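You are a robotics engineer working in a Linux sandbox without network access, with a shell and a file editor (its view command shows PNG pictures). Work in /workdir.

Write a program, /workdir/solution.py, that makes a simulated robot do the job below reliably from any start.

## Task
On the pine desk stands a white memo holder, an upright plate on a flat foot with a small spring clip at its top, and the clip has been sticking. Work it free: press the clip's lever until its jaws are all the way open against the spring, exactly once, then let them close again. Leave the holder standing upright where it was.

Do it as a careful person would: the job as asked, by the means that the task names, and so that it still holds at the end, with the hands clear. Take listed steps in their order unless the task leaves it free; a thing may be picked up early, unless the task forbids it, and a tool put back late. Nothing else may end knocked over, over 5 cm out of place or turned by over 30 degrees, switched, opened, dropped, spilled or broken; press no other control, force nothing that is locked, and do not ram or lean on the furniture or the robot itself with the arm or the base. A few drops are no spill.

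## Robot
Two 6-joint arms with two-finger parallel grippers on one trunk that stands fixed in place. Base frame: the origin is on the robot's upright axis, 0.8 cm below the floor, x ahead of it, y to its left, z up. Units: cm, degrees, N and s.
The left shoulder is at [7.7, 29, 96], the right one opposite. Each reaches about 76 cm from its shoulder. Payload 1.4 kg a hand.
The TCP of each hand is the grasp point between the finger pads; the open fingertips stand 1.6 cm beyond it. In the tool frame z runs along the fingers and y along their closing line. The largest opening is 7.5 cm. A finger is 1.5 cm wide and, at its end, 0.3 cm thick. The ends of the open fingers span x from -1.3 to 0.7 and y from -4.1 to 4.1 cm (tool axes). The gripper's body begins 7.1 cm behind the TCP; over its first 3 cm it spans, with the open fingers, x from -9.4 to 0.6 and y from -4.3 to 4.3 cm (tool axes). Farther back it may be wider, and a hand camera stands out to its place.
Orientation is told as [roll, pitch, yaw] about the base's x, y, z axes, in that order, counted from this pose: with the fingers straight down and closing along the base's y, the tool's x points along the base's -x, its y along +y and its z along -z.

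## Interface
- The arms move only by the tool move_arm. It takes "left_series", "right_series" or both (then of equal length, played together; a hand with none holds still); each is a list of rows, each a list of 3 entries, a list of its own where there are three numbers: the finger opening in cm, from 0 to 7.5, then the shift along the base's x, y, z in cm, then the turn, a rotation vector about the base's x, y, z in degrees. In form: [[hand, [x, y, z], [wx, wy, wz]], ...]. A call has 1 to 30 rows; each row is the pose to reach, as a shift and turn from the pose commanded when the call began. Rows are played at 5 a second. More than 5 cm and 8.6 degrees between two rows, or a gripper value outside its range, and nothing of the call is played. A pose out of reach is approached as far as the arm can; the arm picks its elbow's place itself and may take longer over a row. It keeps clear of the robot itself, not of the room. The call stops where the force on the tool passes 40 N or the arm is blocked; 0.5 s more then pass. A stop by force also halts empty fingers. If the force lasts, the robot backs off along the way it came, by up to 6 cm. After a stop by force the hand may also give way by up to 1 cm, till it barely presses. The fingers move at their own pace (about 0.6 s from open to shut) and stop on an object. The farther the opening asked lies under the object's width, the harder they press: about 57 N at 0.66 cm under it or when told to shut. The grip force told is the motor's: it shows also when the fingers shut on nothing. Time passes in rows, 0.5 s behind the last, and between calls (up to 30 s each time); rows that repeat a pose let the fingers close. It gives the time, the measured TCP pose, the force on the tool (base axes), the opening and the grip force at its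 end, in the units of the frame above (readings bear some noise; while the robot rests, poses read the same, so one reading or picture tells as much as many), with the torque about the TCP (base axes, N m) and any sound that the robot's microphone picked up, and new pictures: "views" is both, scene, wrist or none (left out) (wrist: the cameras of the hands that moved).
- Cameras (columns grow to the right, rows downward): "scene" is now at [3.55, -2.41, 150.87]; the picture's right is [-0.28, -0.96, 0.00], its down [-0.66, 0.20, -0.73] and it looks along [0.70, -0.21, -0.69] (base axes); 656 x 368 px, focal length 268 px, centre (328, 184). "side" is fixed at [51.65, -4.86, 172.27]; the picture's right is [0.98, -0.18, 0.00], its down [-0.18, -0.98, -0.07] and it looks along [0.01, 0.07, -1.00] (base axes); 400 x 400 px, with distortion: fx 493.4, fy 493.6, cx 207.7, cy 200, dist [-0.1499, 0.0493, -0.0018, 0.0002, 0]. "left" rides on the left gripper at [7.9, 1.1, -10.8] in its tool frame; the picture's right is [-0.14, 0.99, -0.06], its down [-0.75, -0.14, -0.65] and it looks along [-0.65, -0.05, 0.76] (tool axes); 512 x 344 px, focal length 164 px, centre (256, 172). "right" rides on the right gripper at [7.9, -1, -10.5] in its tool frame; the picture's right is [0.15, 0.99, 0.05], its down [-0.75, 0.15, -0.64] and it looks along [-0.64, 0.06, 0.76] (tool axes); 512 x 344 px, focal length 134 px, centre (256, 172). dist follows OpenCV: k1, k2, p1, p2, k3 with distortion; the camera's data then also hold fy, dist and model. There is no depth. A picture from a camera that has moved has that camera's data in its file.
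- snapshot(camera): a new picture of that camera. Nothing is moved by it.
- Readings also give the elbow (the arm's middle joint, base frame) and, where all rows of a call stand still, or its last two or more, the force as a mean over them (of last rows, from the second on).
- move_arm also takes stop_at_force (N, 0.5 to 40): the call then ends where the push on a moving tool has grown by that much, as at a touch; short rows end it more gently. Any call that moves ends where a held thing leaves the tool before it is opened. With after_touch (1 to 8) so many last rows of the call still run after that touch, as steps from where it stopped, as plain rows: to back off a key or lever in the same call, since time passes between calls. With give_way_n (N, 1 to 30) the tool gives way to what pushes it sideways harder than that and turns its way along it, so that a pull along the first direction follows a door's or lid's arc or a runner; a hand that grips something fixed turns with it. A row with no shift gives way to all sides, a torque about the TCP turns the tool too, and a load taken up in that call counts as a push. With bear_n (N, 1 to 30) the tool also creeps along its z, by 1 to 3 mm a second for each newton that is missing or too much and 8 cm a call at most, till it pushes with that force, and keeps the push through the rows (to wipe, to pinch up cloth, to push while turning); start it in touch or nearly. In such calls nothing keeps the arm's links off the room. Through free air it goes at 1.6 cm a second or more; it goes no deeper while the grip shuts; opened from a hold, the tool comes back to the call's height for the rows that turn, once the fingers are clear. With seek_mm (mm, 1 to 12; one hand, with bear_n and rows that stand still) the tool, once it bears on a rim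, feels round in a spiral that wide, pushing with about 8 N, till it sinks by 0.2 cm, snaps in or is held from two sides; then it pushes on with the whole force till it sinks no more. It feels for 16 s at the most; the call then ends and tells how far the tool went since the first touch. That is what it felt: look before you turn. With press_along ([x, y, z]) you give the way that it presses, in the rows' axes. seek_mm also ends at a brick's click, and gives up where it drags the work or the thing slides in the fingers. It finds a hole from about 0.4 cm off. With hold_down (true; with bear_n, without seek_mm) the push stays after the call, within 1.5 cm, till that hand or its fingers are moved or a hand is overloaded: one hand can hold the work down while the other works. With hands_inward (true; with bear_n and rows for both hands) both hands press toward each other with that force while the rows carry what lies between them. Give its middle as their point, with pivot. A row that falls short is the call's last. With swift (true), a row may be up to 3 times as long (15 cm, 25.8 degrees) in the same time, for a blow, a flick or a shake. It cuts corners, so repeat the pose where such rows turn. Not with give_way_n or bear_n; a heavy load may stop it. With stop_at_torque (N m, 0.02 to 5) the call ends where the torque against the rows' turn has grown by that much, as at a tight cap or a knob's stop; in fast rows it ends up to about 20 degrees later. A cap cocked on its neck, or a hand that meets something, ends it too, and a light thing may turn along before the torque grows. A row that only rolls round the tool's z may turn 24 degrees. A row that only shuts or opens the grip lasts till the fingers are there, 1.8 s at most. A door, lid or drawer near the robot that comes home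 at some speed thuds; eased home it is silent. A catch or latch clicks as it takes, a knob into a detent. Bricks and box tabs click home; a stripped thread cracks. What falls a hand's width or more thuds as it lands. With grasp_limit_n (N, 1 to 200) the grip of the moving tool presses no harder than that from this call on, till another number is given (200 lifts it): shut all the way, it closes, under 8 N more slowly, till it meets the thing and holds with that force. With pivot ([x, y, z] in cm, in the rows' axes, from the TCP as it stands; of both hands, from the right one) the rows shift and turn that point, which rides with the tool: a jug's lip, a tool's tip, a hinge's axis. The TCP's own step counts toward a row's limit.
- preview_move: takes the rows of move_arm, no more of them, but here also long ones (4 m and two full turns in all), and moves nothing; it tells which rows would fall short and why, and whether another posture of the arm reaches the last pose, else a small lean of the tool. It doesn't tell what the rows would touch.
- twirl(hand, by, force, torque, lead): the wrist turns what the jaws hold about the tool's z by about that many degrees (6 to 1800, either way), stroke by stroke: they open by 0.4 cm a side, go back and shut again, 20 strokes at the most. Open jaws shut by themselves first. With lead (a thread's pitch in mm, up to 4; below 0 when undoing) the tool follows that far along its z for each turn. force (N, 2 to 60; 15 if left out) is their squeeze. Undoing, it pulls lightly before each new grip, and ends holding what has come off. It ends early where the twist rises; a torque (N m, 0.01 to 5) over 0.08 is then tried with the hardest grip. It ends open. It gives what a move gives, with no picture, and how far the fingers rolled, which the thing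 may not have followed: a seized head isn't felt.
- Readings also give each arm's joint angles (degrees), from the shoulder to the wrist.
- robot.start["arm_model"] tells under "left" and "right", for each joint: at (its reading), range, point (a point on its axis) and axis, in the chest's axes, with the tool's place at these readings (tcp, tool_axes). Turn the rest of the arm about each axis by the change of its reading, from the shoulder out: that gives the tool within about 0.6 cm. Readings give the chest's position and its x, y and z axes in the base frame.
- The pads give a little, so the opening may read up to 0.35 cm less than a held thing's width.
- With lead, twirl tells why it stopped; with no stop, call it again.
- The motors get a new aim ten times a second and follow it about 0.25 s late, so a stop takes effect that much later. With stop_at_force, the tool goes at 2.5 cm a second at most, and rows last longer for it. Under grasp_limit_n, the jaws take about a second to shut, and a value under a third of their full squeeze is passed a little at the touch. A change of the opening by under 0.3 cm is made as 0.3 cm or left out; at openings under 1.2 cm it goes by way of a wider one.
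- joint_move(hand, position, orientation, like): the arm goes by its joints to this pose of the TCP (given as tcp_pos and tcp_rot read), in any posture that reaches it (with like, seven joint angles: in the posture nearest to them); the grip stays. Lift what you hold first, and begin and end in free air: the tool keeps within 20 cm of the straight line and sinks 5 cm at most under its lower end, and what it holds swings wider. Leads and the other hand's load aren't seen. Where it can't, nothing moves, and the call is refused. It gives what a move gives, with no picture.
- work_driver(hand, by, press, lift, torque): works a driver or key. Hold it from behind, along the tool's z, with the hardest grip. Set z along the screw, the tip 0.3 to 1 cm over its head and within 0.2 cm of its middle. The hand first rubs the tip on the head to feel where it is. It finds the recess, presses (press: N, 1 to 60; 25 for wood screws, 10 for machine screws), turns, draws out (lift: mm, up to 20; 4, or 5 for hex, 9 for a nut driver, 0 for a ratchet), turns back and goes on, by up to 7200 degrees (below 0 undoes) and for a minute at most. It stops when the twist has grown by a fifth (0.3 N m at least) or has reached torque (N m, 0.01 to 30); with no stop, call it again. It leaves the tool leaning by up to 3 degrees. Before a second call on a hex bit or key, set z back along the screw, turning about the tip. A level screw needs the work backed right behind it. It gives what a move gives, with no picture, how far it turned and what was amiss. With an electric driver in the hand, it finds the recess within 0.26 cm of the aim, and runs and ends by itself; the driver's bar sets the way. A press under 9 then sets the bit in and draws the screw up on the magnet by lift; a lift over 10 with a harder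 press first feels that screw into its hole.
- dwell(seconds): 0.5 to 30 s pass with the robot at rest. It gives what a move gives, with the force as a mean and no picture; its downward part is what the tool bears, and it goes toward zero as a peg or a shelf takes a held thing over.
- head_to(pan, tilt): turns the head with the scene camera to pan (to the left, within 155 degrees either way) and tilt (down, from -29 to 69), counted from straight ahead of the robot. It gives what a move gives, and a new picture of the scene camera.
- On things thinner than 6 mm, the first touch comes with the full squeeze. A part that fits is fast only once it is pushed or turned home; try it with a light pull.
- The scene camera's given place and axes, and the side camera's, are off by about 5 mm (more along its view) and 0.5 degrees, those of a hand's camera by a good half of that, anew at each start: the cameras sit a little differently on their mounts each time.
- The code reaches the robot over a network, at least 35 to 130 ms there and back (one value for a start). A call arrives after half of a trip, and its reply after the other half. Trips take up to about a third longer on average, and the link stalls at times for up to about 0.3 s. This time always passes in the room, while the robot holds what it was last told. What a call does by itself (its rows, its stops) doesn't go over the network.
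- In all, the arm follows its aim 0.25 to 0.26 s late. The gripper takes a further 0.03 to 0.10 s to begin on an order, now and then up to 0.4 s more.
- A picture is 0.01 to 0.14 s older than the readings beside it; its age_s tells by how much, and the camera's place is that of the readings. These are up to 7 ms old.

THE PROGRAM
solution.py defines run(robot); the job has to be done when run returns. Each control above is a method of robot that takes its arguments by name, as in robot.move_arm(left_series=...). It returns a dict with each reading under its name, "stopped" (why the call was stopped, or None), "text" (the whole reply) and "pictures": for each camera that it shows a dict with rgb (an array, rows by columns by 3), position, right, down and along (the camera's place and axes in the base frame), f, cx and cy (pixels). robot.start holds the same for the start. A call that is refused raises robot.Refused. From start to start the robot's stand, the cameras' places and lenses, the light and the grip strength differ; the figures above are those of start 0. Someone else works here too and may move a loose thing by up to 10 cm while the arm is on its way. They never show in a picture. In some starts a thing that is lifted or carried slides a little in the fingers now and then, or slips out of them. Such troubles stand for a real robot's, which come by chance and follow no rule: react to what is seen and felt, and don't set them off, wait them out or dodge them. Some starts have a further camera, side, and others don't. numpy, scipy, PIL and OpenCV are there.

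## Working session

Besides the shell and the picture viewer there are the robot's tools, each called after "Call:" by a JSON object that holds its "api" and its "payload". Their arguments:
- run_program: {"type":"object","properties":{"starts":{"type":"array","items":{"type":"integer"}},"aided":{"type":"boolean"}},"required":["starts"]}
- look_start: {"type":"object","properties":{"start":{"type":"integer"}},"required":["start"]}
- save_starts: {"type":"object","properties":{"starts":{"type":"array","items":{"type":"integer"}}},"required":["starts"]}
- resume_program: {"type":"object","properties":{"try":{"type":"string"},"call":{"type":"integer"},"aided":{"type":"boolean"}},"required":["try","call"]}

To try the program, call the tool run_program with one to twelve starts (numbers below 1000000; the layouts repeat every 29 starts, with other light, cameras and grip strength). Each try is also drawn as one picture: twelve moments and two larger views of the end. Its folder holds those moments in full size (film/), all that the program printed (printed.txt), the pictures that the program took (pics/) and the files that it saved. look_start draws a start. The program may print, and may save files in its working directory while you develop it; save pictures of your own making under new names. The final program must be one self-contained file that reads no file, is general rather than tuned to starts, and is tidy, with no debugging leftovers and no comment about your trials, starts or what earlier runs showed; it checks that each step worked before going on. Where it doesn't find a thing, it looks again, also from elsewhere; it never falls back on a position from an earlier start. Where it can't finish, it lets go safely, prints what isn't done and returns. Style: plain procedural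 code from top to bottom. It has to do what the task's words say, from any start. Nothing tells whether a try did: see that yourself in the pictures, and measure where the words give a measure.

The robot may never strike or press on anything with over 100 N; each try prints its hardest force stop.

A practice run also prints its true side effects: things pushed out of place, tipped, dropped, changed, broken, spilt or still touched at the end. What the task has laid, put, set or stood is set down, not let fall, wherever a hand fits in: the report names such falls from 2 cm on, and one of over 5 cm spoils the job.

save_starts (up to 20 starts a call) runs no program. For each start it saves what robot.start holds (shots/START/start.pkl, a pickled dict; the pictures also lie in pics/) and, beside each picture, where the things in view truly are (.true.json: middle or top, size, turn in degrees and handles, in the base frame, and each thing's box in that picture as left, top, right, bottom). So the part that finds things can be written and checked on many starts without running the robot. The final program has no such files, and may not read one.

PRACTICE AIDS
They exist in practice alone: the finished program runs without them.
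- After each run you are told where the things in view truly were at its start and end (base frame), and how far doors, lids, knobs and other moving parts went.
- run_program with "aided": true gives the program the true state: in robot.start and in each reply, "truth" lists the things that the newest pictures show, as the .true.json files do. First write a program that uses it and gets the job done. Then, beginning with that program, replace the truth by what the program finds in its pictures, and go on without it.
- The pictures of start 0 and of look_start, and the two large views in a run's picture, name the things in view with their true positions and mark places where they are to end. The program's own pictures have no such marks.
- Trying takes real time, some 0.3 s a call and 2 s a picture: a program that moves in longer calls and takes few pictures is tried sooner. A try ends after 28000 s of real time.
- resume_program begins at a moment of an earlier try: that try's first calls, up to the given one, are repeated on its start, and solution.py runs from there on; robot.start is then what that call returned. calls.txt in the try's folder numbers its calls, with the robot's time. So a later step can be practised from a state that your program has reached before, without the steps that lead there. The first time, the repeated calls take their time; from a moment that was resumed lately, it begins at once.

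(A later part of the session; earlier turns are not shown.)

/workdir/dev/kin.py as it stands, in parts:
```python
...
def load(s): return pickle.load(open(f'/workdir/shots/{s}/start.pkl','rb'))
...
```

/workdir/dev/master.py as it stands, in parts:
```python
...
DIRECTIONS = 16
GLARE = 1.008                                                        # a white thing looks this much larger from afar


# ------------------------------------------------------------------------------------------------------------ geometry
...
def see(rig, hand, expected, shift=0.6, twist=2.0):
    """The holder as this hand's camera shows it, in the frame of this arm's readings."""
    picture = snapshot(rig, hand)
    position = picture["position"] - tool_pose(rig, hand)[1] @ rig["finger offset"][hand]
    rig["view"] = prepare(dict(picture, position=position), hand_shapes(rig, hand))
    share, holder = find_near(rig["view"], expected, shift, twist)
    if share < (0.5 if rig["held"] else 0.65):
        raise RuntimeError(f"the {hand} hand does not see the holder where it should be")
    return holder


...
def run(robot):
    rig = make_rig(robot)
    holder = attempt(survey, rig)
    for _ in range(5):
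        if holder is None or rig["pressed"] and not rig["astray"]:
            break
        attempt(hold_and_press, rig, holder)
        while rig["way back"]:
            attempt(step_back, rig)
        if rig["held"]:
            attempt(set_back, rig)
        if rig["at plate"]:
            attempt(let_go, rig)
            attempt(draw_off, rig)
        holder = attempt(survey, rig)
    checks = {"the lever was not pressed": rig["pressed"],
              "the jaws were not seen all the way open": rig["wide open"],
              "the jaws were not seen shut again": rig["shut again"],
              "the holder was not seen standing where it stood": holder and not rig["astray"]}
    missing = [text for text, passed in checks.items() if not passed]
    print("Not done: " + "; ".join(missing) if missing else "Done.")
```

Call:
{"api": "run_program", "payload": {"starts": [75,76,77,78,79,80,83,86], "aided": true}}

```text
start 75: the program ran to its end; ended at 144 s after 97 calls; force stops 0; side effects: none; picture: runs/025_start75/film.png
truly, at the start (base frame, cm): memo holder jaw middle [63.1, -2.8, 88.5], turned to -0.0 degrees (shut 0.0, open 25.0); blue phone stand back rest middle [54.2, -30.6, 79.4], turned to 27.0 degrees (shut 10.0, open 84.0); blue phone stand middle [54.2, -30.7, 75.4], turned -174.0 degrees; memo holder middle [64.0, -2.9, 81.6], turned -99.0 degrees; mouse middle [41.4, -43.9, 76.8], turned -154.0 degrees; mouse pad middle [41.4, -42.9, 74.9], turned -179.0 degrees; mouse left button middle [43.6, -46.0, 77.8], slid to -0.0 (shut 0.0, open 0.2); mouse right button middle [41.6, -46.9, 77.8], slid to -0.0 (shut 0.0, open 0.2); keyboard number pad zero key middle [66.9, -25.6, 76.7], slid to -0.0 (shut 0.0, open 0.3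); keyboard number pad three key middle [65.2, -29.5, 76.7], slid to -0.0 (shut 0.0, open 0.3); pine desk right first drawer middle [33.8, -38.8, 63.7], slid to 0.0 (shut 0.0, open 40.0); keyboard number pad two key middle [66.6, -28.3, 76.7], slid to -0.0 (shut 0.0, open 0.3)
truly, at the end (base frame, cm): memo holder jaw middle [63.5, -2.5, 88.5], turned to -0.0 degrees (shut 0.0, open 25.0); blue phone stand back rest middle [54.2, -30.6, 79.4], turned to 27.0 degrees (shut 10.0, open 84.0); mouse middle [41.4, -43.9, 76.8], turned -154.0 degrees; blue phone stand middle [54.2, -30.7, 75.4], turned -174.0 degrees; mouse left button middle [43.6, -46.0, 77.8], slid to -0.0 (shut 0.0, open 0.2); mouse pad middle [41.4, -42.9, 74.9], turned -179.0 degrees; mouse right button middle [41.6, -46.9, 77.8], slid to -0.0 (shut 0.0, open 0.2); answering machine page key middle [59.6, -40.5, 78.2], slid to -0.0 (shut 0.0, open 0.2); cordless phone end key middle [63.5, -44.2, 85.5], slid to -0.0 (shut 0.0, open 0.1); answering machine erase key middle [61.9, -39.2, 78.2], slid to -0.0 (shut 0.0, open 0.2); cordless phone three key middle [63.2, -44.3, 83.5], slid to -0.0 (shut 0.0, open 0.1); cordless phone call key middle [65.4, -43.0, 85.5], slid to -0.0 (shut 0.0, open 0.1); answering machine play key middle [64.1, -37.9, 78.2], slid to -0.0 (shut 0.0, open 0.2); keyboard number pad three key middle [65.2, -29.5, 76.7], slid to -0.0 (shut 0.0, open 0.3); cordless phone middle [65.0, -44.6, 83.7], turned -150.0 degrees; cordless phone nine key middle [63.2, -44.3, 80.8], slid to -0.0 (shut 0.0, open 0.1)
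truly, parts that move: memo holder jaw turns from 0 (shut) to 25 (open) degrees: -0 at the start, -0 to 25 on the way, -0 at the end; blue phone stand back rest turns from 10 (shut) to 84 (open) degrees: 27 at the start, 27 to 27 on the way, 27 at the end; mouse left button slides from 0 (shut) to 2 (open) mm: -0 at the start, -0 to -0 on the way, -0 at the end; mouse right button slides from 0 (shut) to 2 (open) mm: -0 at the start, -0 to -0 on the way, -0 at the end; keyboard number pad zero key slides from 0 (shut) to 3 (open) mm: -0 at the start, -0 to -0 on the way, -0 at the end; keyboard number pad three key slides from 0 (shut) to 3 (open) mm: -0 at the start, -0 to -0 on the way, -0 at the end; pine desk right first drawer slides from 0 (shut) to 400 (open) mm: 0 at the start, 0 to 0 on the way, 0 at the end; keyboard number pad two key slides from 0 (shut) to 3 (open) mm: -0 at the start, -0 to -0 on the way, -0 at the end
Trouble: the right hand does not see the holder where it should be
Done.
[off [-0.2  0.1  0.8]] [off [-0.2  0.1  0.8]] [plan right 25.0 0 [-0. -5.] 30] [finger [-0.1 -0.1  0.6] 30] [grip 2.4 3.8 1.22] 1:-0.0/4.8/0.0/x-0.2 3:3.5/10.3/-0.1 5:10.6/17.9/-0.1 7:15.3/23.8/-0.1 <thud> 10:25.0/32.0/-0.1 13:25.0/31.9/-0.1 16:25.0/31.8/-0.1 19:25.0/32.4/-0.1/x-0.2 [shut -1] [miss [ 0.1 -0.  -0.3 -2.9]] [ 0.3  0.3 -2.3] min share 0.55

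start 76: the program ran to its end; ended at 113 s after 79 calls; force stops 0; side effects: none; picture: runs/025_start76/film.png
truly, at the start (base frame, cm): memo holder jaw middle [65.3, 13.3, 89.7], turned to -0.0 degrees (shut 0.0, open 25.0); mouse middle [50.7, -28.1, 76.7], turned -148.0 degrees; mouse pad middle [50.6, -27.1, 74.7], turned -173.0 degrees; memo holder middle [66.3, 13.6, 82.1], turned -73.0 degrees; blue phone stand back rest middle [60.2, -16.4, 79.4], turned to 27.0 degrees (shut 10.0, open 84.0); mouse right button middle [51.2, -31.1, 77.6], slid to -0.0 (shut 0.0, open 0.2); mouse left button middle [53.1, -29.9, 77.6], slid to -0.0 (shut 0.0, open 0.2); blue phone stand middle [60.2, -16.4, 75.2], turned -134.0 degrees
truly, at the end (base frame, cm): memo holder jaw middle [64.7, 13.4, 89.7], turned to -0.0 degrees (shut 0.0, open 25.0); mouse right button middle [51.2, -31.1, 77.6], slid to -0.0 (shut 0.0, open 0.2); mouse middle [50.7, -28.1, 76.7], turned -148.0 degrees; mouse left button middle [53.1, -29.9, 77.6], slid to -0.0 (shut 0.0, open 0.2); mouse pad middle [50.6, -27.1, 74.7], turned -173.0 degrees; address book middle [41.6, -43.5, 75.1], turned -124.0 degrees; blue phone stand back rest middle [60.2, -16.4, 79.4], turned to 27.0 degrees (shut 10.0, open 84.0); blue phone stand middle [60.2, -16.4, 75.2], turned -134.0 degrees; memo pad middle [51.9, -50.2, 77.2], turned -135.0 degrees; postcard box middle [51.9, -49.9, 75.6], turned -125.0 degrees; answering machine page key middle [67.4, -24.4, 78.0], slid to -0.0 (shut 0.0, open 0.2); pine desk right first drawer middle [41.7, -27.5, 63.5], slid to 0.0 (shut 0.0, open 40.0); memo holder middle [65.7, 13.7, 82.1], turned -74.0 degrees; ballpoint pen middle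 [61.2, -51.7, 81.8], turned -129.0 degrees; answering machine erase key middle [69.3, -22.6, 78.0], slid to -0.0 (shut 0.0, open 0.2); ballpoint pen middle [60.2, -53.0, 81.7], turned -129.0 degrees
truly, parts that move: memo holder jaw turns from 0 (shut) to 25 (open) degrees: -0 at the start, -0 to 25 on the way, -0 at the end; blue phone stand back rest turns from 10 (shut) to 84 (open) degrees: 27 at the start, 27 to 27 on the way, 27 at the end; mouse right button slides from 0 (shut) to 2 (open) mm: -0 at the start, -0 to -0 on the way, -0 at the end; mouse left button slides from 0 (shut) to 2 (open) mm: -0 at the start, -0 to -0 on the way, -0 at the end; answering machine page key slides from 0 (shut) to 2 (open) mm: -0 at the start, -0 to -0 on the way, -0 at the end; pine desk right first drawer slides from 0 (shut) to 400 (open) mm: 0 at the start, 0 to 0 on the way, 0 at the end; answering machine erase key slides from 0 (shut) to 2 (open) mm: -0 at the start, -0 to -0 on the way, -0 at the end; keyboard space key slides from 0 (shut) to 3 (open) mm: -0 at the start, -0 to -0 on the way, -0 at the end
Done.
[off [-0.1 -0.2  0.1]] [plan left 15.0 0 [0. 5.] 30] [finger [-0.2  0.1 -0. ] 30] [grip 2.7 3.4 1.18] 1:2.0/4.7/0.1/x0.0 3:6.0/11.6/0.1 5:12.3/18.9/0.1 7:18.4/25.0/0.1 <thud> 10:25.0/30.9/0.1 13:25.0/32.0/0.0 16:25.0/31.8/0.0 19:25.0/30.9/0.0/x0.1 [shut 3] [miss [-0.2  0.  -0.3 -0.5]] [-0.6  0.1 -0.4] min share 0.7

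start 77: the program ran to its end; ended at 134 s after 86 calls; force stops 0; side effects: none; picture: runs/025_start77/film.png
truly, at the start (base frame, cm): memo holder jaw middle [70.8, 6.1, 90.2], turned to -0.0 degrees (shut 0.0, open 25.0)
truly, at the end (base frame, cm): memo holder jaw middle [70.5, 6.0, 90.2], turned to -0.0 degrees (shut 0.0, open 25.0); mouse middle [53.9, -38.1, 77.6], turned -111.0 degrees; mouse left button middle [57.0, -38.1, 78.5], slid to -0.0 (shut 0.0, open 0.2); mouse pad middle [53.3, -37.5, 75.7], turned -136.0 degrees; mouse right button middle [56.2, -40.2, 78.5], slid to -0.0 (shut 0.0, open 0.2); blue phone stand back rest middle [63.7, -25.2, 80.2], turned to 27.0 degrees (shut 10.0, open 84.0); address book middle [43.8, -50.3, 76.0], turned -127.0 degrees; blue phone stand middle [63.8, -25.2, 76.1], turned -109.0 degrees; pine desk right first drawer middle [44.9, -34.4, 64.4], slid to 0.0 (shut 0.0, open 40.0); answering machine page key middle [70.7, -32.8, 79.0], slid to -0.0 (shut 0.0, open 0.2); cordless phone end key middle [75.0, -35.9, 86.3], slid to -0.0 (shut 0.0, open 0.1); cordless phone three key middle [74.8, -36.1, 84.3], slid to -0.0 (shut 0.0, open 0.1); answering machine erase key middle [72.8, -31.2, 79.0], slid to -0.0 (shut 0.0, open 0.2); memo pad middle [53.6, -57.7, 78.2], turned -138.0 degrees; cordless phone six key middle [74.8, -36.1, 82.9], slid to -0.0 (shut 0.0, open 0.1); cordless phone call key middle [76.7, -34.6, 86.3], slid to -0.0 (shut 0.0, open 0.1)
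truly, parts that move: memo holder jaw turns from 0 (shut) to 25 (open) degrees: -0 at the start, -0 to 25 on the way, -0 at the end; mouse left button slides from 0 (shut) to 2 (open) mm: -0 at the start, -0 to -0 on the way, -0 at the end; mouse right button slides from 0 (shut) to 2 (open) mm: -0 at the start, -0 to -0 on the way, -0 at the end; blue phone stand back rest turns from 10 (shut) to 84 (open) degrees: 27 at the start, 27 to 27 on the way, 27 at the end; pine desk right first drawer slides from 0 (shut) to 400 (open) mm: 0 at the start, 0 to 0 on the way, 0 at the end; answering machine page key slides from 0 (shut) to 2 (open) mm: -0 at the start, -0 to -0 on the way, -0 at the end; cordless phone end key slides from 0 (shut) to 1 (open) mm: -0 at the start, -0 to -0 on the way, -0 at the end; answering machine erase key slides from 0 (shut) to 2 (open) mm: -0 at the start, -0 to -0 on the way, -0 at the end
Done.
[off [-0.4  0.1  0.7]] [plan left 25.0 0 [  0. -45.] 30] [finger [-0.5  0.2  0.4] 30] [grip 2.3 3.4 1.12] 1:-0.0/4.4/-0.3/x0.1 3:1.3/6.3/-0.3 5:8.0/13.9/-0.3 7:14.9/22.2/-0.4 10:22.9/30.4/-0.4 <thud> 13:25.0/32.8/-0.4 16:25.0/32.3/-0.4 19:25.0/32.2/-0.4/x0.1 [shut 3] [miss [-0.3  0.  -0.1 -0.5]] [-0.2 -0.1 -1.9] min share 0.79

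start 78: the program ran to its end; ended at 143 s after 97 calls; force stops 0; side effects: none; picture: runs/025_start78/film.png
truly, at the start (base frame, cm): memo holder jaw middle [68.8, -7.5, 88.3], turned to -0.0 degrees (shut 0.0, open 25.0); blue phone stand back rest middle [56.9, -35.0, 79.9], turned to 27.0 degrees (shut 10.0, open 84.0); blue phone stand middle [56.9, -35.0, 75.7], turned -110.0 degrees; mouse left button middle [48.7, -45.4, 78.1], slid to -0.0 (shut 0.0, open 0.2); mouse middle [46.0, -46.9, 77.1], turned -81.0 degrees; mouse pad middle [45.0, -46.6, 75.2], turned -106.0 degrees; memo holder middle [69.6, -7.1, 81.6], turned -68.0 degrees; mouse right button middle [49.0, -47.6, 78.1], slid to -0.0 (shut 0.0, open 0.2)
truly, at the end (base frame, cm): memo holder jaw middle [68.9, -6.9, 88.3], turned to -0.0 degrees (shut 0.0, open 25.0); blue phone stand back rest middle [56.9, -35.0, 79.9], turned to 27.0 degrees (shut 10.0, open 84.0); mouse left button middle [48.7, -45.4, 78.1], slid to -0.0 (shut 0.0, open 0.2); mouse middle [46.0, -46.9, 77.1], turned -81.0 degrees; blue phone stand middle [56.9, -35.0, 75.7], turned -110.0 degrees; mouse right button middle [49.0, -47.6, 78.1], slid to -0.0 (shut 0.0, open 0.2); mouse pad middle [45.0, -46.6, 75.2], turned -106.0 degrees; answering machine page key middle [62.7, -44.3, 78.5], slid to -0.0 (shut 0.0, open 0.2); cordless phone end key middle [66.5, -48.0, 85.8], slid to -0.0 (shut 0.0, open 0.1); answering machine erase key middle [65.0, -43.1, 78.5], slid to -0.0 (shut 0.0, open 0.2); cordless phone three key middle [66.3, -48.2, 83.8], slid to -0.0 (shut 0.0, open 0.1); keyboard number pad three key middle [68.4, -33.4, 77.0], slid to -0.0 (shut 0.0, open 0.3); cordless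 phone call key middle [68.4, -46.9, 85.8], slid to -0.0 (shut 0.0, open 0.1); answering machine play key middle [67.2, -41.8, 78.5], slid to -0.0 (shut 0.0, open 0.2); keyboard number pad zero key middle [70.1, -29.5, 77.0], slid to -0.0 (shut 0.0, open 0.3); keyboard number pad two key middle [69.9, -32.2, 77.0], slid to -0.0 (shut 0.0, open 0.3)
truly, parts that move: memo holder jaw turns from 0 (shut) to 25 (open) degrees: -0 at the start, -0 to 25 on the way, -0 at the end; blue phone stand back rest turns from 10 (shut) to 84 (open) degrees: 27 at the start, 27 to 27 on the way, 27 at the end; mouse left button slides from 0 (shut) to 2 (open) mm: -0 at the start, -0 to -0 on the way, -0 at the end; mouse right button slides from 0 (shut) to 2 (open) mm: -0 at the start, -0 to -0 on the way, -0 at the end; answering machine page key slides from 0 (shut) to 2 (open) mm: -0 at the start, -0 to -0 on the way, -0 at the end; cordless phone end key slides from 0 (shut) to 1 (open) mm: -0 at the start, -0 to -0 on the way, -0 at the end; answering machine erase key slides from 0 (shut) to 2 (open) mm: -0 at the start, -0 to -0 on the way, -0 at the end; cordless phone call key slides from 0 (shut) to 1 (open) mm: -0 at the start, -0 to -0 on the way, -0 at the end
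Done.
[off [-0.1 -0.3  0.7]] [plan left 15.0 0 [-2.  0.] 30] [finger [-0.5 -0.1  0.5] 30] [grip 2.1 3.5 1.86] 1:-0.0/1.8/-0.4/x-0.1 3:2.3/6.5/-0.5 1:-0.0/0.8/0.0/x0.2 3:4.3/7.2/-0.0 5:10.5/13.7/0.0 7:15.6/21.4/-0.1 <thud> 10:24.6/27.6/-0.1 13:25.0/28.0/-0.1 16:25.0/27.2/-0.1 19:25.0/28.7/-0.1/x0.1 [shut 0] [miss [-0.   0.5 -0.1  1.7]] [0.1 0.6 1.6] min share 0.67

start 79: the program ran to its end; ended at 140 s after 101 calls; force stops 0; side effects: none; picture: runs/025_start79/film.png
truly, at the start (base frame, cm): memo holder jaw middle [70.8, -3.3, 88.6], turned to -0.0 degrees (shut 0.0, open 25.0)
truly, at the end (base frame, cm): memo holder jaw middle [70.5, -3.8, 88.6], turned to -0.0 degrees (shut 0.0, open 25.0); blue phone stand back rest middle [60.7, -32.3, 80.0], turned to 27.0 degrees (shut 10.0, open 84.0); mouse left button middle [57.4, -43.7, 78.0], slid to -0.0 (shut 0.0, open 0.2); blue phone stand middle [60.7, -32.3, 75.6], turned -117.0 degrees; mouse middle [55.4, -46.0, 77.0], turned -63.0 degrees; mouse right button middle [58.4, -45.7, 78.0], slid to -0.0 (shut 0.0, open 0.2); mouse pad middle [54.4, -46.0, 75.1], turned -88.0 degrees; address book middle [38.1, -55.2, 75.6], turned -134.0 degrees; answering machine page key middle [66.9, -41.1, 78.4], slid to -0.0 (shut 0.0, open 0.2); pine desk right first drawer middle [41.1, -39.5, 63.9], slid to 0.0 (shut 0.0, open 40.0); cordless phone end key middle [70.8, -44.7, 85.7], slid to -0.0 (shut 0.0, open 0.1); answering machine erase key middle [69.2, -39.8, 78.4], slid to -0.0 (shut 0.0, open 0.2); answering machine play key middle [71.4, -38.4, 78.4], slid to -0.0 (shut 0.0, open 0.2); keyboard number pad three key middle [72.4, -30.1, 76.9], slid to -0.0 (shut 0.0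, open 0.3); cordless phone middle [72.3, -45.1, 83.9], turned -149.0 degrees; keyboard number pad two key middle [73.9, -28.8, 76.9], slid to -0.0 (shut 0.0, open 0.3)
truly, parts that move: memo holder jaw turns from 0 (shut) to 25 (open) degrees: -0 at the start, -0 to 25 on the way, -0 at the end; blue phone stand back rest turns from 10 (shut) to 84 (open) degrees: 27 at the start, 27 to 27 on the way, 27 at the end; pine desk right first drawer slides from 0 (shut) to 400 (open) mm: 0 at the start, 0 to 0 on the way, 0 at the end; answering machine play key slides from 0 (shut) to 2 (open) mm: -0 at the start, -0 to -0 on the way, -0 at the end; keyboard number pad three key slides from 0 (shut) to 3 (open) mm: -0 at the start, -0 to -0 on the way, -0 at the end; keyboard number pad two key slides from 0 (shut) to 3 (open) mm: -0 at the start, -0 to -0 on the way, -0 at the end; keyboard number pad six key slides from 0 (shut) to 3 (open) mm: -0 at the start, -0 to -0 on the way, -0 at the end; keyboard number pad zero key slides from 0 (shut) to 3 (open) mm: -0 at the start, -0 to -0 on the way, -0 at the end
Done.
[off [ 0.1 -0.3  0.5]] [plan left 5.0 0 [0. 5.] 30] [finger [-0.7 -0.2  0.8] 30] [grip 0.8 1.2 1.65] [grip 1.8 1.8 0.97] 1:-0.0/4.7/-0.2/x0.3 3:3.8/7.7/-0.1 5:7.8/11.3/-0.0 7:15.4/17.7/-0.1 <thud> 10:24.2/26.7/-0.1 13:25.0/27.9/-0.1 16:25.0/27.7/-0.1 19:25.0/27.0/-0.1/x0.0 [shut 5] [miss [-0.4 -0.4  0.1  0.3]] [-0.3 -0.5  0.2] min share 0.8

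start 80: the program ran to its end; ended at 128 s after 77 calls; force stops 0; side effects: none; picture: runs/025_start80/film.png
truly, at the start (base frame, cm): memo holder jaw middle [63.9, -2.8, 90.6], turned to -0.0 degrees (shut 0.0, open 25.0); blue phone stand back rest middle [54.4, -30.2, 80.5], turned to 27.0 degrees (shut 10.0, open 84.0); blue phone stand middle [54.4, -30.3, 76.5], turned 174.0 degrees; memo holder middle [63.8, -1.8, 83.2], turned 3.0 degrees
truly, at the end (base frame, cm): memo holder jaw middle [64.4, -2.4, 90.6], turned to -0.0 degrees (shut 0.0, open 25.0); blue phone stand back rest middle [54.4, -30.2, 80.5], turned to 27.0 degrees (shut 10.0, open 84.0); blue phone stand middle [54.4, -30.3, 76.5], turned 174.0 degrees; mouse pad middle [45.6, -43.2, 76.0], turned -139.0 degrees; answering machine page key middle [60.1, -39.9, 79.3], slid to -0.0 (shut 0.0, open 0.2); cordless phone end key middle [64.0, -43.4, 86.6], slid to -0.0 (shut 0.0, open 0.1); answering machine erase key middle [62.3, -38.5, 79.3], slid to -0.0 (shut 0.0, open 0.2); cordless phone three key middle [63.7, -43.6, 84.6], slid to -0.0 (shut 0.0, open 0.1); cordless phone call key middle [65.9, -42.3, 86.6], slid to -0.0 (shut 0.0, open 0.1); cordless phone six key middle [63.7, -43.6, 83.3], slid to -0.0 (shut 0.0, open 0.1); answering machine play key middle [64.6, -37.2, 79.3], slid to -0.0 (shut 0.0, open 0.2); keyboard number pad three key middle [65.5, -28.8, 77.8], slid to -0.0 (shut 0.0, open 0.3); cordless phone middle [65.5, -43.8, 84.8], turned -149.0 degrees; cordless phone nine key middle [63.7, -43.6, 81.9], slid to -0.0 (shut 0.0, open 0.1); cordless phone eight key middle [64.9, -42.9, 81.9], slid to -0.0 (shut 0.0, open 0.1); cordless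 phone hash key middle [63.7, -43.6, 80.6], slid to -0.0 (shut 0.0, open 0.1)
truly, parts that move: memo holder jaw turns from 0 (shut) to 25 (open) degrees: -0 at the start, -0 to 25 on the way, -0 at the end; blue phone stand back rest turns from 10 (shut) to 84 (open) degrees: 27 at the start, 27 to 27 on the way, 27 at the end; keyboard number pad three key slides from 0 (shut) to 3 (open) mm: -0 at the start, -0 to -0 on the way, -0 at the end; keyboard number pad two key slides from 0 (shut) to 3 (open) mm: -0 at the start, -0 to -0 on the way, -0 at the end; keyboard number pad six key slides from 0 (shut) to 3 (open) mm: -0 at the start, -0 to -0 on the way, -0 at the end; keyboard number pad zero key slides from 0 (shut) to 3 (open) mm: -0 at the start, -0 to -0 on the way, -0 at the end; keyboard number pad five key slides from 0 (shut) to 3 (open) mm: -0 at the start, -0 to -0 on the way, -0 at the end; keyboard number pad one key slides from 0 (shut) to 3 (open) mm: -0 at the start, -0 to -0 on the way, -0 at the end
Done.
[off [-0.4 -0.3  0.5]] [plan left 25.0 0 [  0. -55.] 30] [finger [0.  0.2 0. ] 30] [grip 2.6 3.6 0.92] 1:0.2/-4.0/-0.3/x-0.1 3:5.7/4.2/-0.3 5:10.9/7.7/-0.3 7:16.9/13.9/-0.3 <thud> 10:24.0/20.2/-0.3 13:25.0/22.0/-0.3 16:25.0/21.4/-0.3 19:25.0/21.0/-0.3/x0.0 [shut 2] [miss [ 0.4  0.1  0.  -1.6]] [ 0.6  0.4 -1.1] min share 0.77

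start 83: the program ran to its end; ended at 124 s after 79 calls; force stops 0; side effects: none; picture: runs/025_start83/film.png
truly, at the start (base frame, cm): memo holder jaw middle [69.9, -9.1, 88.7], turned to -0.0 degrees (shut 0.0, open 25.0); blue phone stand back rest middle [58.2, -38.4, 80.0], turned to 27.0 degrees (shut 10.0, open 84.0); mouse middle [45.7, -48.1, 77.3], turned -135.0 degrees; mouse pad middle [45.3, -47.2, 75.4], turned -160.0 degrees; blue phone stand middle [58.3, -38.5, 75.9], turned -143.0 degrees
truly, at the end (base frame, cm): memo holder jaw middle [69.7, -8.5, 88.7], turned to -0.0 degrees (shut 0.0, open 25.0); blue phone stand back rest middle [58.2, -38.4, 80.0], turned to 27.0 degrees (shut 10.0, open 84.0); mouse middle [45.7, -48.1, 77.3], turned -135.0 degrees; mouse pad middle [45.3, -47.2, 75.4], turned -160.0 degrees; mouse left button middle [48.5, -49.3, 78.2], slid to -0.0 (shut 0.0, open 0.2); blue phone stand middle [58.3, -38.5, 75.9], turned -143.0 degrees; answering machine page key middle [63.1, -46.1, 78.7], slid to -0.0 (shut 0.0, open 0.2); keyboard number pad three key middle [68.9, -35.2, 77.2], slid to -0.0 (shut 0.0, open 0.3); cordless phone end key middle [66.9, -49.8, 86.0], slid to -0.0 (shut 0.0, open 0.1); keyboard number pad zero key middle [70.6, -31.3, 77.2], slid to -0.0 (shut 0.0, open 0.3); keyboard number pad two key middle [70.3, -34.0, 77.2], slid to -0.0 (shut 0.0, open 0.3); cordless phone call key middle [68.8, -48.7, 86.0], slid to -0.0 (shut 0.0, open 0.1); address book middle [34.0, -59.5, 75.8], turned -136.0 degrees; keyboard number pad one key middle [71.8, -32.8, 77.2], slid to -0.0 (shut 0.0, open 0.3); cordless phone middle [68.4, -50.2, 84.2], turned -151.0 degrees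; memo holder middle [70.1, -7.7, 81.9], turned -27.0 degrees
truly, parts that move: memo holder jaw turns from 0 (shut) to 25 (open) degrees: -0 at the start, -0 to 25 on the way, -0 at the end; blue phone stand back rest turns from 10 (shut) to 84 (open) degrees: 27 at the start, 27 to 27 on the way, 27 at the end; keyboard number pad zero key slides from 0 (shut) to 3 (open) mm: -0 at the start, -0 to -0 on the way, -0 at the end; pine desk right first drawer slides from 0 (shut) to 400 (open) mm: 0 at the start, 0 to 0 on the way, 0 at the end; keyboard number pad two key slides from 0 (shut) to 3 (open) mm: -0 at the start, -0 to -0 on the way, -0 at the end; keyboard number pad one key slides from 0 (shut) to 3 (open) mm: -0 at the start, -0 to -0 on the way, -0 at the end; keyboard right key slides from 0 (shut) to 3 (open) mm: -0 at the start, -0 to -0 on the way, -0 at the end; keyboard down key slides from 0 (shut) to 3 (open) mm: -0 at the start, -0 to -0 on the way, -0 at the end
Done.
[off [-0.  -0.1  0.5]] [plan left 25.0 0 [ -6. -35.] 30] [finger [-0.4 -0.2  0.5] 30] [grip 2.6 3.6 0.92] 1:-0.0/3.7/0.0/x-0.1 3:4.3/7.8/-0.1 5:11.6/13.2/0.1 7:17.4/23.4/0.0 10:23.0/28.8/-0.1 <thud> 13:25.0/30.5/0.0 16:25.0/29.4/0.0 19:25.0/28.5/0.0/x-0.1 [shut 5] [miss [-0.3  0.5 -0.  -0.9]] [-0.3  0.6 -0.3] min share 0.76

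start 86: the program ran to its end; ended at 114 s after 81 calls; force stops 0; side effects: none; picture: runs/025_start86/film.png
truly, at the start (base frame, cm): memo holder jaw middle [69.8, -1.6, 88.6], turned to -0.0 degrees (shut 0.0, open 25.0); blue phone stand back rest middle [59.6, -32.9, 80.1], turned to 27.0 degrees (shut 10.0, open 84.0); blue phone stand middle [59.7, -32.9, 75.9], turned -114.0 degrees; mouse middle [48.6, -45.9, 77.3], turned -169.0 degrees; mouse pad middle [48.8, -45.0, 75.4], turned 166.0 degrees; pine desk right first drawer middle [39.5, -39.0, 64.1], slid to 0.0 (shut 0.0, open 40.0); mouse right button middle [48.0, -48.9, 78.2], slid to -0.0 (shut 0.0, open 0.2)
truly, at the end (base frame, cm): memo holder jaw middle [69.7, -2.3, 88.6], turned to -0.0 degrees (shut 0.0, open 25.0); blue phone stand back rest middle [59.6, -32.9, 80.1], turned to 27.0 degrees (shut 10.0, open 84.0); mouse middle [48.6, -45.9, 77.3], turned -169.0 degrees; mouse pad middle [48.8, -45.0, 75.4], turned 166.0 degrees; mouse right button middle [48.0, -48.9, 78.2], slid to -0.0 (shut 0.0, open 0.2); blue phone stand middle [59.7, -32.9, 75.9], turned -114.0 degrees; mouse left button middle [50.2, -48.5, 78.2], slid to -0.0 (shut 0.0, open 0.2); answering machine page key middle [65.3, -40.6, 78.7], slid to -0.0 (shut 0.0, open 0.2); address book middle [36.5, -54.7, 75.7], turned -134.0 degrees; cordless phone end key middle [69.1, -44.2, 86.0], slid to -0.0 (shut 0.0, open 0.1); answering machine erase key middle [67.5, -39.3, 78.7], slid to -0.0 (shut 0.0, open 0.2); pine desk right first drawer middle [39.5, -39.0, 64.1], slid to 0.0 (shut 0.0, open 40.0); answering machine play key middle [69.7, -37.9, 78.7], slid to -0.0 (shut 0.0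, open 0.2); keyboard number pad three key middle [70.7, -29.6, 77.2], slid to -0.0 (shut 0.0, open 0.3); cordless phone middle [70.7, -44.6, 84.2], turned -149.0 degrees; keyboard number pad two key middle [72.2, -28.3, 77.2], slid to -0.0 (shut 0.0, open 0.3)
truly, parts that move: memo holder jaw turns from 0 (shut) to 25 (open) degrees: -0 at the start, -0 to 25 on the way, -0 at the end; blue phone stand back rest turns from 10 (shut) to 84 (open) degrees: 27 at the start, 27 to 27 on the way, 27 at the end; pine desk right first drawer slides from 0 (shut) to 400 (open) mm: 0 at the start, 0 to 0 on the way, 0 at the end; mouse right button slides from 0 (shut) to 2 (open) mm: -0 at the start, -0 to -0 on the way, -0 at the end; mouse left button slides from 0 (shut) to 2 (open) mm: -0 at the start, -0 to -0 on the way, -0 at the end; answering machine page key slides from 0 (shut) to 2 (open) mm: -0 at the start, -0 to -0 on the way, -0 at the end; answering machine erase key slides from 0 (shut) to 2 (open) mm: -0 at the start, -0 to -0 on the way, -0 at the end; answering machine play key slides from 0 (shut) to 2 (open) mm: -0 at the start, -0 to -0 on the way, -0 at the end
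Done.
[off [ 0.1 -0.2  0.2]] [plan left 15.0 0 [0. 0.] 30] [finger [ 0.1 -0.5  0.3] 30] [grip 2.2 3.3 1.61] 1:-0.0/-1.1/0.1/x-0.1 3:4.8/3.7/-0.0 5:9.9/9.5/-0.1 7:17.1/17.2/-0.1 <thud> 10:25.0/24.3/-0.1 13:25.0/24.5/-0.1 16:25.0/24.6/-0.1 19:25.0/24.0/-0.1/x-0.1 [shut -1] [miss [-0.3 -0.6  0.2 -1.1]] [-0.1 -0.7 -0.6] min share 0.74
```

```bash
cd /workdir/dev && cat lg.py | head -40; python lg.py 025_start75 | head -20
```

```text
from vt import *
d=sys.argv[1]; L=pickle.load(open(glob.glob(f'/workdir/runs/{d}/log.pkl')[0],'rb')); sel=[int(x) for x in sys.argv[2].split(',')] if len(sys.argv)>2 else []; T=[]
for i,r in enumerate(L):
    if r['tag'] in('near','desk'):
        cam=next(iter(r['pictures'])); h=r['holder']; j=thing(r,'memo holder jaw'); H=thing(r,'memo holder')
        s=f"{i} n{r['n']} {cam} {r['share']:.2f} yaw {yaw_of(h):.0f}"
        if r['tag']=='near': s+=f" d {difference(r['expected'],h).round(1)} w {r['last'][cam+'_grip_width']}"
        if j: ax=-unit(j['axis']); s+=f" | jaw {j['now']} piv {np.array(j['pivot']).round(1)} yaw {np.degrees(np.arctan2(ax[1],ax[0])):.0f}"
        if H: s+=f" tilt {H['tilt']}"
        if not sel or i in sel: print(s)
        if i in sel: T.append(draw(r['pictures'][cam],([r['expected']] if 'expected' in r else [])+[h],size=370,label=f"{i} {r['share']:.2f}",pad=20))
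    elif not sel and r['tag']=='sound': print(i,r)
if T: V.montage(T,4)
1 n2 scene 0.97 yaw -98 | jaw -0.0 piv [63.2 -2.8 88. ] yaw -99
8 n12 right 0.98 yaw -100 d [ 1.   0.6  0.8  0.9 -0.8 -1.6] w 7.51 | jaw -0.0 piv [63.2 -2.8 88. ] yaw -99 tilt 0
10 n14 right 0.86 yaw -99 d [ 0.1 -0.5  0.2 -0.5 -0.4  0.9] w 7.51 | jaw -0.0 piv [63.2 -2.8 88. ] yaw -99 tilt 0
14 n18 right 0.55 yaw -98 d [-0.4  0.  -0.1  0.2 -0.   0.7] w 7.51 | jaw -0.0 piv [63.2 -2.8 88. ] yaw -99 tilt 0
17 n21 scene 0.97 yaw -98 | jaw -0.0 piv [63.2 -2.8 88. ] yaw -99
24 n31 right 0.97 yaw -100 d [ 1.   0.6  0.8  0.7 -0.7 -1.4] w 7.48 | jaw -0.0 piv [63.2 -2.8 88. ] yaw -99 tilt 0
26 n33 right 0.86 yaw -99 d [ 0.3 -0.4  0.4 -0.3 -2.1  0.6] w 7.48 | jaw -0.0 piv [63.2 -2.8 88. ] yaw -99 tilt 0
30 n37 right 0.73 yaw -99 d [0.1 0.  0.2 0.5 1.  0.5] w 7.48 | jaw -0.0 piv [63.2 -2.8 88. ] yaw -99 tilt 0
34 n41 right 0.87 yaw -99 d [-0.1 -0.3  0.2  0.6 -0.8 -0.4] w 0.32 | jaw -0.0 piv [63.2 -2.8 88.3] yaw -100 tilt 1
37 n43 right 0.91 yaw -104 d [-0. -0.  0.  0. -0.  0.] w 0.32 | jaw -0.0 piv [63.8 -2.3 88.1] yaw -104 tilt 1
45 n55 left 0.86 yaw -105 d [ 0.1  0.3 -0.2 -2.2  0.6 -0.7] w 0.0 | jaw -0.0 piv [63.8 -2.3 88.1] yaw -104 tilt 1
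48 n57 left 0.88 yaw -104 d [ 0.1  0.2 -0.  -0.2  0.1  0.1] w 0.0 | jaw -0.0 piv [63.8 -2.3 88.1] yaw -104 tilt 1
51 n59 left 0.84 yaw -104 d [0.  0.1 0.1 0.1 0.  0.2] w 0.0 | jaw -0.0 piv [63.8 -2.3 88.1] yaw -104 tilt 1
53 n61 left 0.88 yaw -104 d [ 0.   0.   0.  -0.  -0.1  0. ] w 0.0 | jaw -0.0 piv [63.8 -2.3 88.1] yaw -104 tilt 1
56 n64 left 0.88 yaw -104 d [-0.   0.  -0.   0.  -0.2 -0.1] w 0.0 | jaw -0.0 piv [63.7 -2.3 88.1] yaw -104 tilt 1
59 n66 left 0.89 yaw -104 d [ 0.   0.1  0.  -0.2  0.3 -0.1] w 0.0 | jaw 3.5 piv [63.8 -2.3 88.1] yaw -104 tilt 1
62 n68 left 0.91 yaw -104 d [-0.1 -0.   0.  -0.   0.2  0. ] w 0.0 | jaw 10.6 piv [63.7 -2.3 88.1] yaw -104 tilt 1
65 n70 left 0.91 yaw -105 d [ 0.   0.   0.  -0.   0.  -0.1] w 0.0 | jaw 15.3 piv [63.7 -2.3 88.1] yaw -105 tilt 2
68 n72 left 0.93 yaw -105 d [ 0.1 -0.   0.  -0.1  0.1 -0.2] w 0.0 | jaw 25.0 piv [63.7 -2.3 88.1] yaw -105 tilt 2
71 n75 left 0.92 yaw -105 d [ 0.1  0.1 -0.   0.2 -0.1 -0.1] w 0.0 | jaw 25.0 piv [63.8 -2.3 88.1] yaw -106 tilt 2
```

```bash
cd /workdir/dev && python lg.py 025_start75 10,14,30,34
```

```text
10 n14 right 0.86 yaw -99 d [ 0.1 -0.5  0.2 -0.5 -0.4  0.9] w 7.51 | jaw -0.0 piv [63.2 -2.8 88. ] yaw -99 tilt 0
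14 n18 right 0.55 yaw -98 d [-0.4  0.  -0.1  0.2 -0.   0.7] w 7.51 | jaw -0.0 piv [63.2 -2.8 88. ] yaw -99 tilt 0
30 n37 right 0.73 yaw -99 d [0.1 0.  0.2 0.5 1.  0.5] w 7.48 | jaw -0.0 piv [63.2 -2.8 88. ] yaw -99 tilt 0
34 n41 right 0.87 yaw -99 d [-0.1 -0.3  0.2  0.6 -0.8 -0.4] w 0.32 | jaw -0.0 piv [63.2 -2.8 88.3] yaw -100 tilt 1
```

View /workdir/pics/v.png

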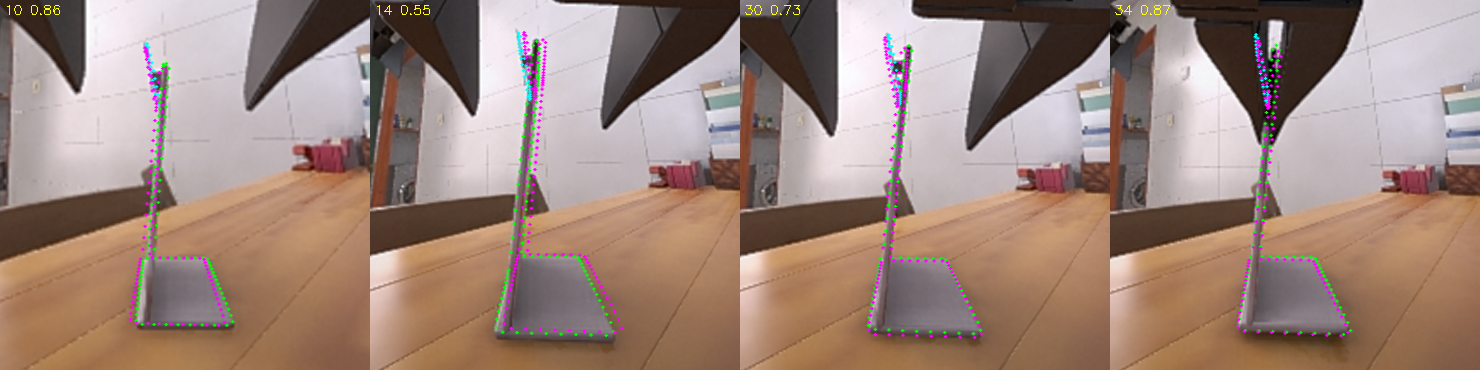

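```bash
cd /workdir/dev && cat moved.py; cat vt.py | head -30; cat > shares.py <<'E'
import pickle,glob,numpy as np,collections
D=collections.defaultdict(list)
for f in sorted(glob.glob('/workdir/runs/02[3-9]_*/log.pkl')+glob.glob('/workdir/runs/03*_*/log.pkl')):
    L=pickle.load(open(f,'rb'))
    for r in L:
        if r['tag']=='near':
            cam=next(iter(r['pictures'])); w=r['last'][cam+'_grip_width']
            kind='open' if w>1 else 'held' if w>0.1 else 'press'
            D[kind,tuple(r['prior'])].append((round(r['share'],2),f.split('/')[3]))
for k,v in sorted(D.items()): print(k,len(v),'median',np.median([x[0] for x in v]),[(float(a),b[:3]+'_'+b[9:]) for a,b in sorted(v)[:5]])
E
python shares.py
```

```text
from vt import *
from multiprocessing import Pool
def job(d):
    cv2.setNumThreads(1); L=pickle.load(open(d,'rb')); B={}; R=[]; rng=np.random.default_rng(len(L)); good=[]
    for i,e in enumerate(L):
        if e['tag']=='near': B.setdefault(e['n'],[]).append((i,e))
    for k,b in enumerate(list(B.values())):
        i,e=b[0]; cam=next(iter(e['pictures'])); view=prepare(e['pictures'][cam],hand_shapes({'reply':e['last']},cam)); s0,h0=find_near(view,e['expected'],*e['prior']); good.append((cam=='left',s0))
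        for _ in range(4 if k<3 else 0):
            a=rng.uniform(0,6.28); r=rng.uniform(3,10); ex=varied(e['expected'],np.array([r*np.cos(a),r*np.sin(a),0,0,0,rng.normal()*8]))
            s,h=find_near(view,ex,*e['prior']); df=difference(h0,h); R.append((k,r,s,np.linalg.norm(df[:3]),np.linalg.norm(df[3:])))
    return R,good
if __name__=='__main__':
    with Pool(2) as p: A=p.map(job,sorted(glob.glob(f'/workdir/runs/{sys.argv[1]}/log.pkl')))
    R=np.array(sum([a[0] for a in A],[])); G=np.array(sum([a[1] for a in A],[]))
    print('true left',np.sort(G[G[:,0]==1,1])[:10],'right',np.sort(G[G[:,0]==0,1])[:10])
    for k in range(3):
        r=R[R[:,0]==k]; bad=r[:,3]>1.5; print(k,len(r),'found',(~bad).sum(),'wrong: share/err',[(round(a,2),round(b)) for a,b in sorted(r[bad][:,2:4].tolist())[::-1][:16]])
import pickle,glob,sys,time,types,json
import kin, view as V
exec(open('master.py').read()); placed=on_holder
np.set_printoptions(suppress=True,linewidth=170,precision=2)
def draw(pic,hs,size=300,label='',opened=0,pad=12):
    pic=dict(pic,position=np.array(pic['position']))
    P=np.vstack([outline(pic,h,white_parts()+[lever_part()],[],0.5)[1] for h in hs[-1:]]); c=(P.min(0)+P.max(0))/2; r=np.ptp(P,axis=0).max()/2+pad; s=size/(2*r)
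    M=np.array([[s,0,size/2-s*c[0]],[0,s,size/2-s*c[1]]]); im=cv2.warpAffine((255*(pic['rgb'][...,::-1]/255.)**0.8).astype('u1'),M,(size,size),flags=cv2.INTER_CUBIC)
    for h,col in zip(hs[::-1],((0,255,0),(255,0,255))):
        for pts,cc in ((outline(pic,h,white_parts(),[lever_part()],0.6)[1],col),(outline(pic,h,[lever_part()],[],0.6)[1],(255,255,0) if col[0]==0 else col)):
            for p in pts: cv2.circle(im,tuple(np.round((M@[*p,1])*8).astype(int).tolist()),8,cc,-1,cv2.LINE_AA,3)
    im=np.ascontiguousarray(V.upright(pic,im)); cv2.putText(im,label,(4,14),0,0.45,(0,255,255),1); return im
def thing(r,name):
    for t in r.get('truth',[]) or []:
        if t['name']==name: return t
def logs(pat):
    for d in sorted(glob.glob(f'/workdir/runs/{pat}/log.pkl')): yield d.split('/')[-2],pickle.load(open(d,'rb'))
('held', (0.6, 3)) 99 median 0.94 [(0.51, '024_73'), (0.55, '024_73'), (0.64, '023_23'), (0.65, '024_65'), (0.66, '024_65')]
('held', (0.8999999999999999, 6)) 5 median 0.99 [(0.86, '024_73'), (0.92, '024_73'), (0.99, '023_23'), (0.99, '024_65'), (0.99, '024_65')]
('open', (0.6, 3)) 26 median 0.855 [(0.67, '024_69'), (0.72, '023_12'), (0.76, '024_73'), (0.77, '025_75'), (0.78, '024_60')]
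('open', (0.8, 2.0)) 46 median 0.89 [(0.55, '025_75'), (0.7, '025_76'), (0.73, '024_64'), (0.73, '025_75'), (0.74, '023_4')]
('open', (0.8999999999999999, 6)) 1 median 0.68 [(0.68, '024_69')]
('open', (1.2, 3)) 24 median 0.925 [(0.71, '024_68'), (0.82, '024_64'), (0.86, '024_73'), (0.86, '025_75'), (0.86, '025_75')]
('open', (2.2, 5)) 24 median 0.97 [(0.83, '024_69'), (0.84, '025_83'), (0.88, '023_23'), (0.91, '024_65'), (0.95, '024_71')]
('press', (0.6, 2.0)) 259 median 0.81 [(0.66, '024_71'), (0.66, '024_71'), (0.67, '025_78'), (0.68, '024_71'), (0.69, '024_64')]
('press', (0.8999999999999999, 4.0)) 7 median 0.68 [(0.66, '024_71'), (0.67, '024_71'), (0.67, '024_71'), (0.68, '024_64'), (0.69, '024_71')]
('press', (1.0, 3)) 30 median 0.85 [(0.7, '025_78'), (0.73, '025_78'), (0.74, '024_65'), (0.75, '024_68'), (0.78, '024_69')]
('press', (2.2, 5)) 23 median 0.84 [(0.28, '024_67'), (0.33, '024_67'), (0.61, '023_23'), (0.75, '024_69'), (0.77, '024_64')]
('press', (3.3000000000000003, 10)) 3 median 0.53 [(0.32, '024_67'), (0.53, '024_67'), (0.82, '023_23')]
```

```bash
cd /workdir/dev && time timeout 560 python moved.py '025_*'
```

```text
true left [0.7  0.79 0.8  0.81 0.81 0.82 0.83 0.84 0.84 0.84] right [0.55 0.67 0.7  0.7  0.73 0.73 0.74 0.74 0.75 0.76]
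0 32 found 30 wrong: share/err [(0.64, 3), (0.39, 15)]
1 32 found 12 wrong: share/err [(0.74, 2), (0.72, 4), (0.69, 3), (0.66, 5), (0.63, 3), (0.58, 6), (0.58, 6), (0.49, 9), (0.48, 6), (0.38, 13), (0.38, 6), (0.33, 11), (0.32, 8), (0.31, 7), (0.29, 5), (0.29, 8)]
2 32 found 4 wrong: share/err [(0.87, 8), (0.82, 2), (0.62, 5), (0.62, 10), (0.58, 6), (0.55, 9), (0.54, 10), (0.5, 9), (0.48, 5), (0.45, 4), (0.45, 7), (0.44, 3), (0.42, 6), (0.41, 4), (0.38, 6), (0.32, 5)]
real	1m57.598s
user	3m34.480s
sys	0m14.404s
```

```bash
cd /workdir/dev && python - <<'E'
s=open('master.py').read()
s=s.replace('''GLARE = 1.008                                                        # a white thing looks this much larger from afar
''','''GLARE = 1.008                                                        # a white thing looks this much larger from afar
LEAST_SHARES = (0.65, 0.6, 0.55, 0.5, 0.5)                           # of the outline that must fit, round by round
''')
s=s.replace('''    if share < (0.5 if rig["held"] else 0.65):
''','''    well_known = rig["held"] and shift < 2
    if share < rig["least share"] - (0.2 if well_known else 0):
''')
s=s.replace('''    for _ in range(5):
        if holder is None or rig["pressed"] and not rig["astray"]:
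            break
''','''    for share in LEAST_SHARES:
        if holder is None or rig["pressed"] and not rig["astray"]:
            break
        rig["least share"] = share
''')
open('master.py','w').write(s)
E
grep -v 'TRACE(' master.py > ../solution.py; grep -c TRACE ../solution.py; awk 'length>120' ../solution.py; python -m pyflakes ../solution.py 2>&1 | head; python mock.py 5 22 | cut -c1-200; wc -l ../solution.py
```

```text
0
python3.13: No module named pyflakes
Not done: the jaws were not seen shut again
ok 5 83 calls 517 rows
Not done: the jaws were not seen all the way open; the jaws were not seen shut again
ok 22 87 calls 566 rows
982 ../solution.py
```

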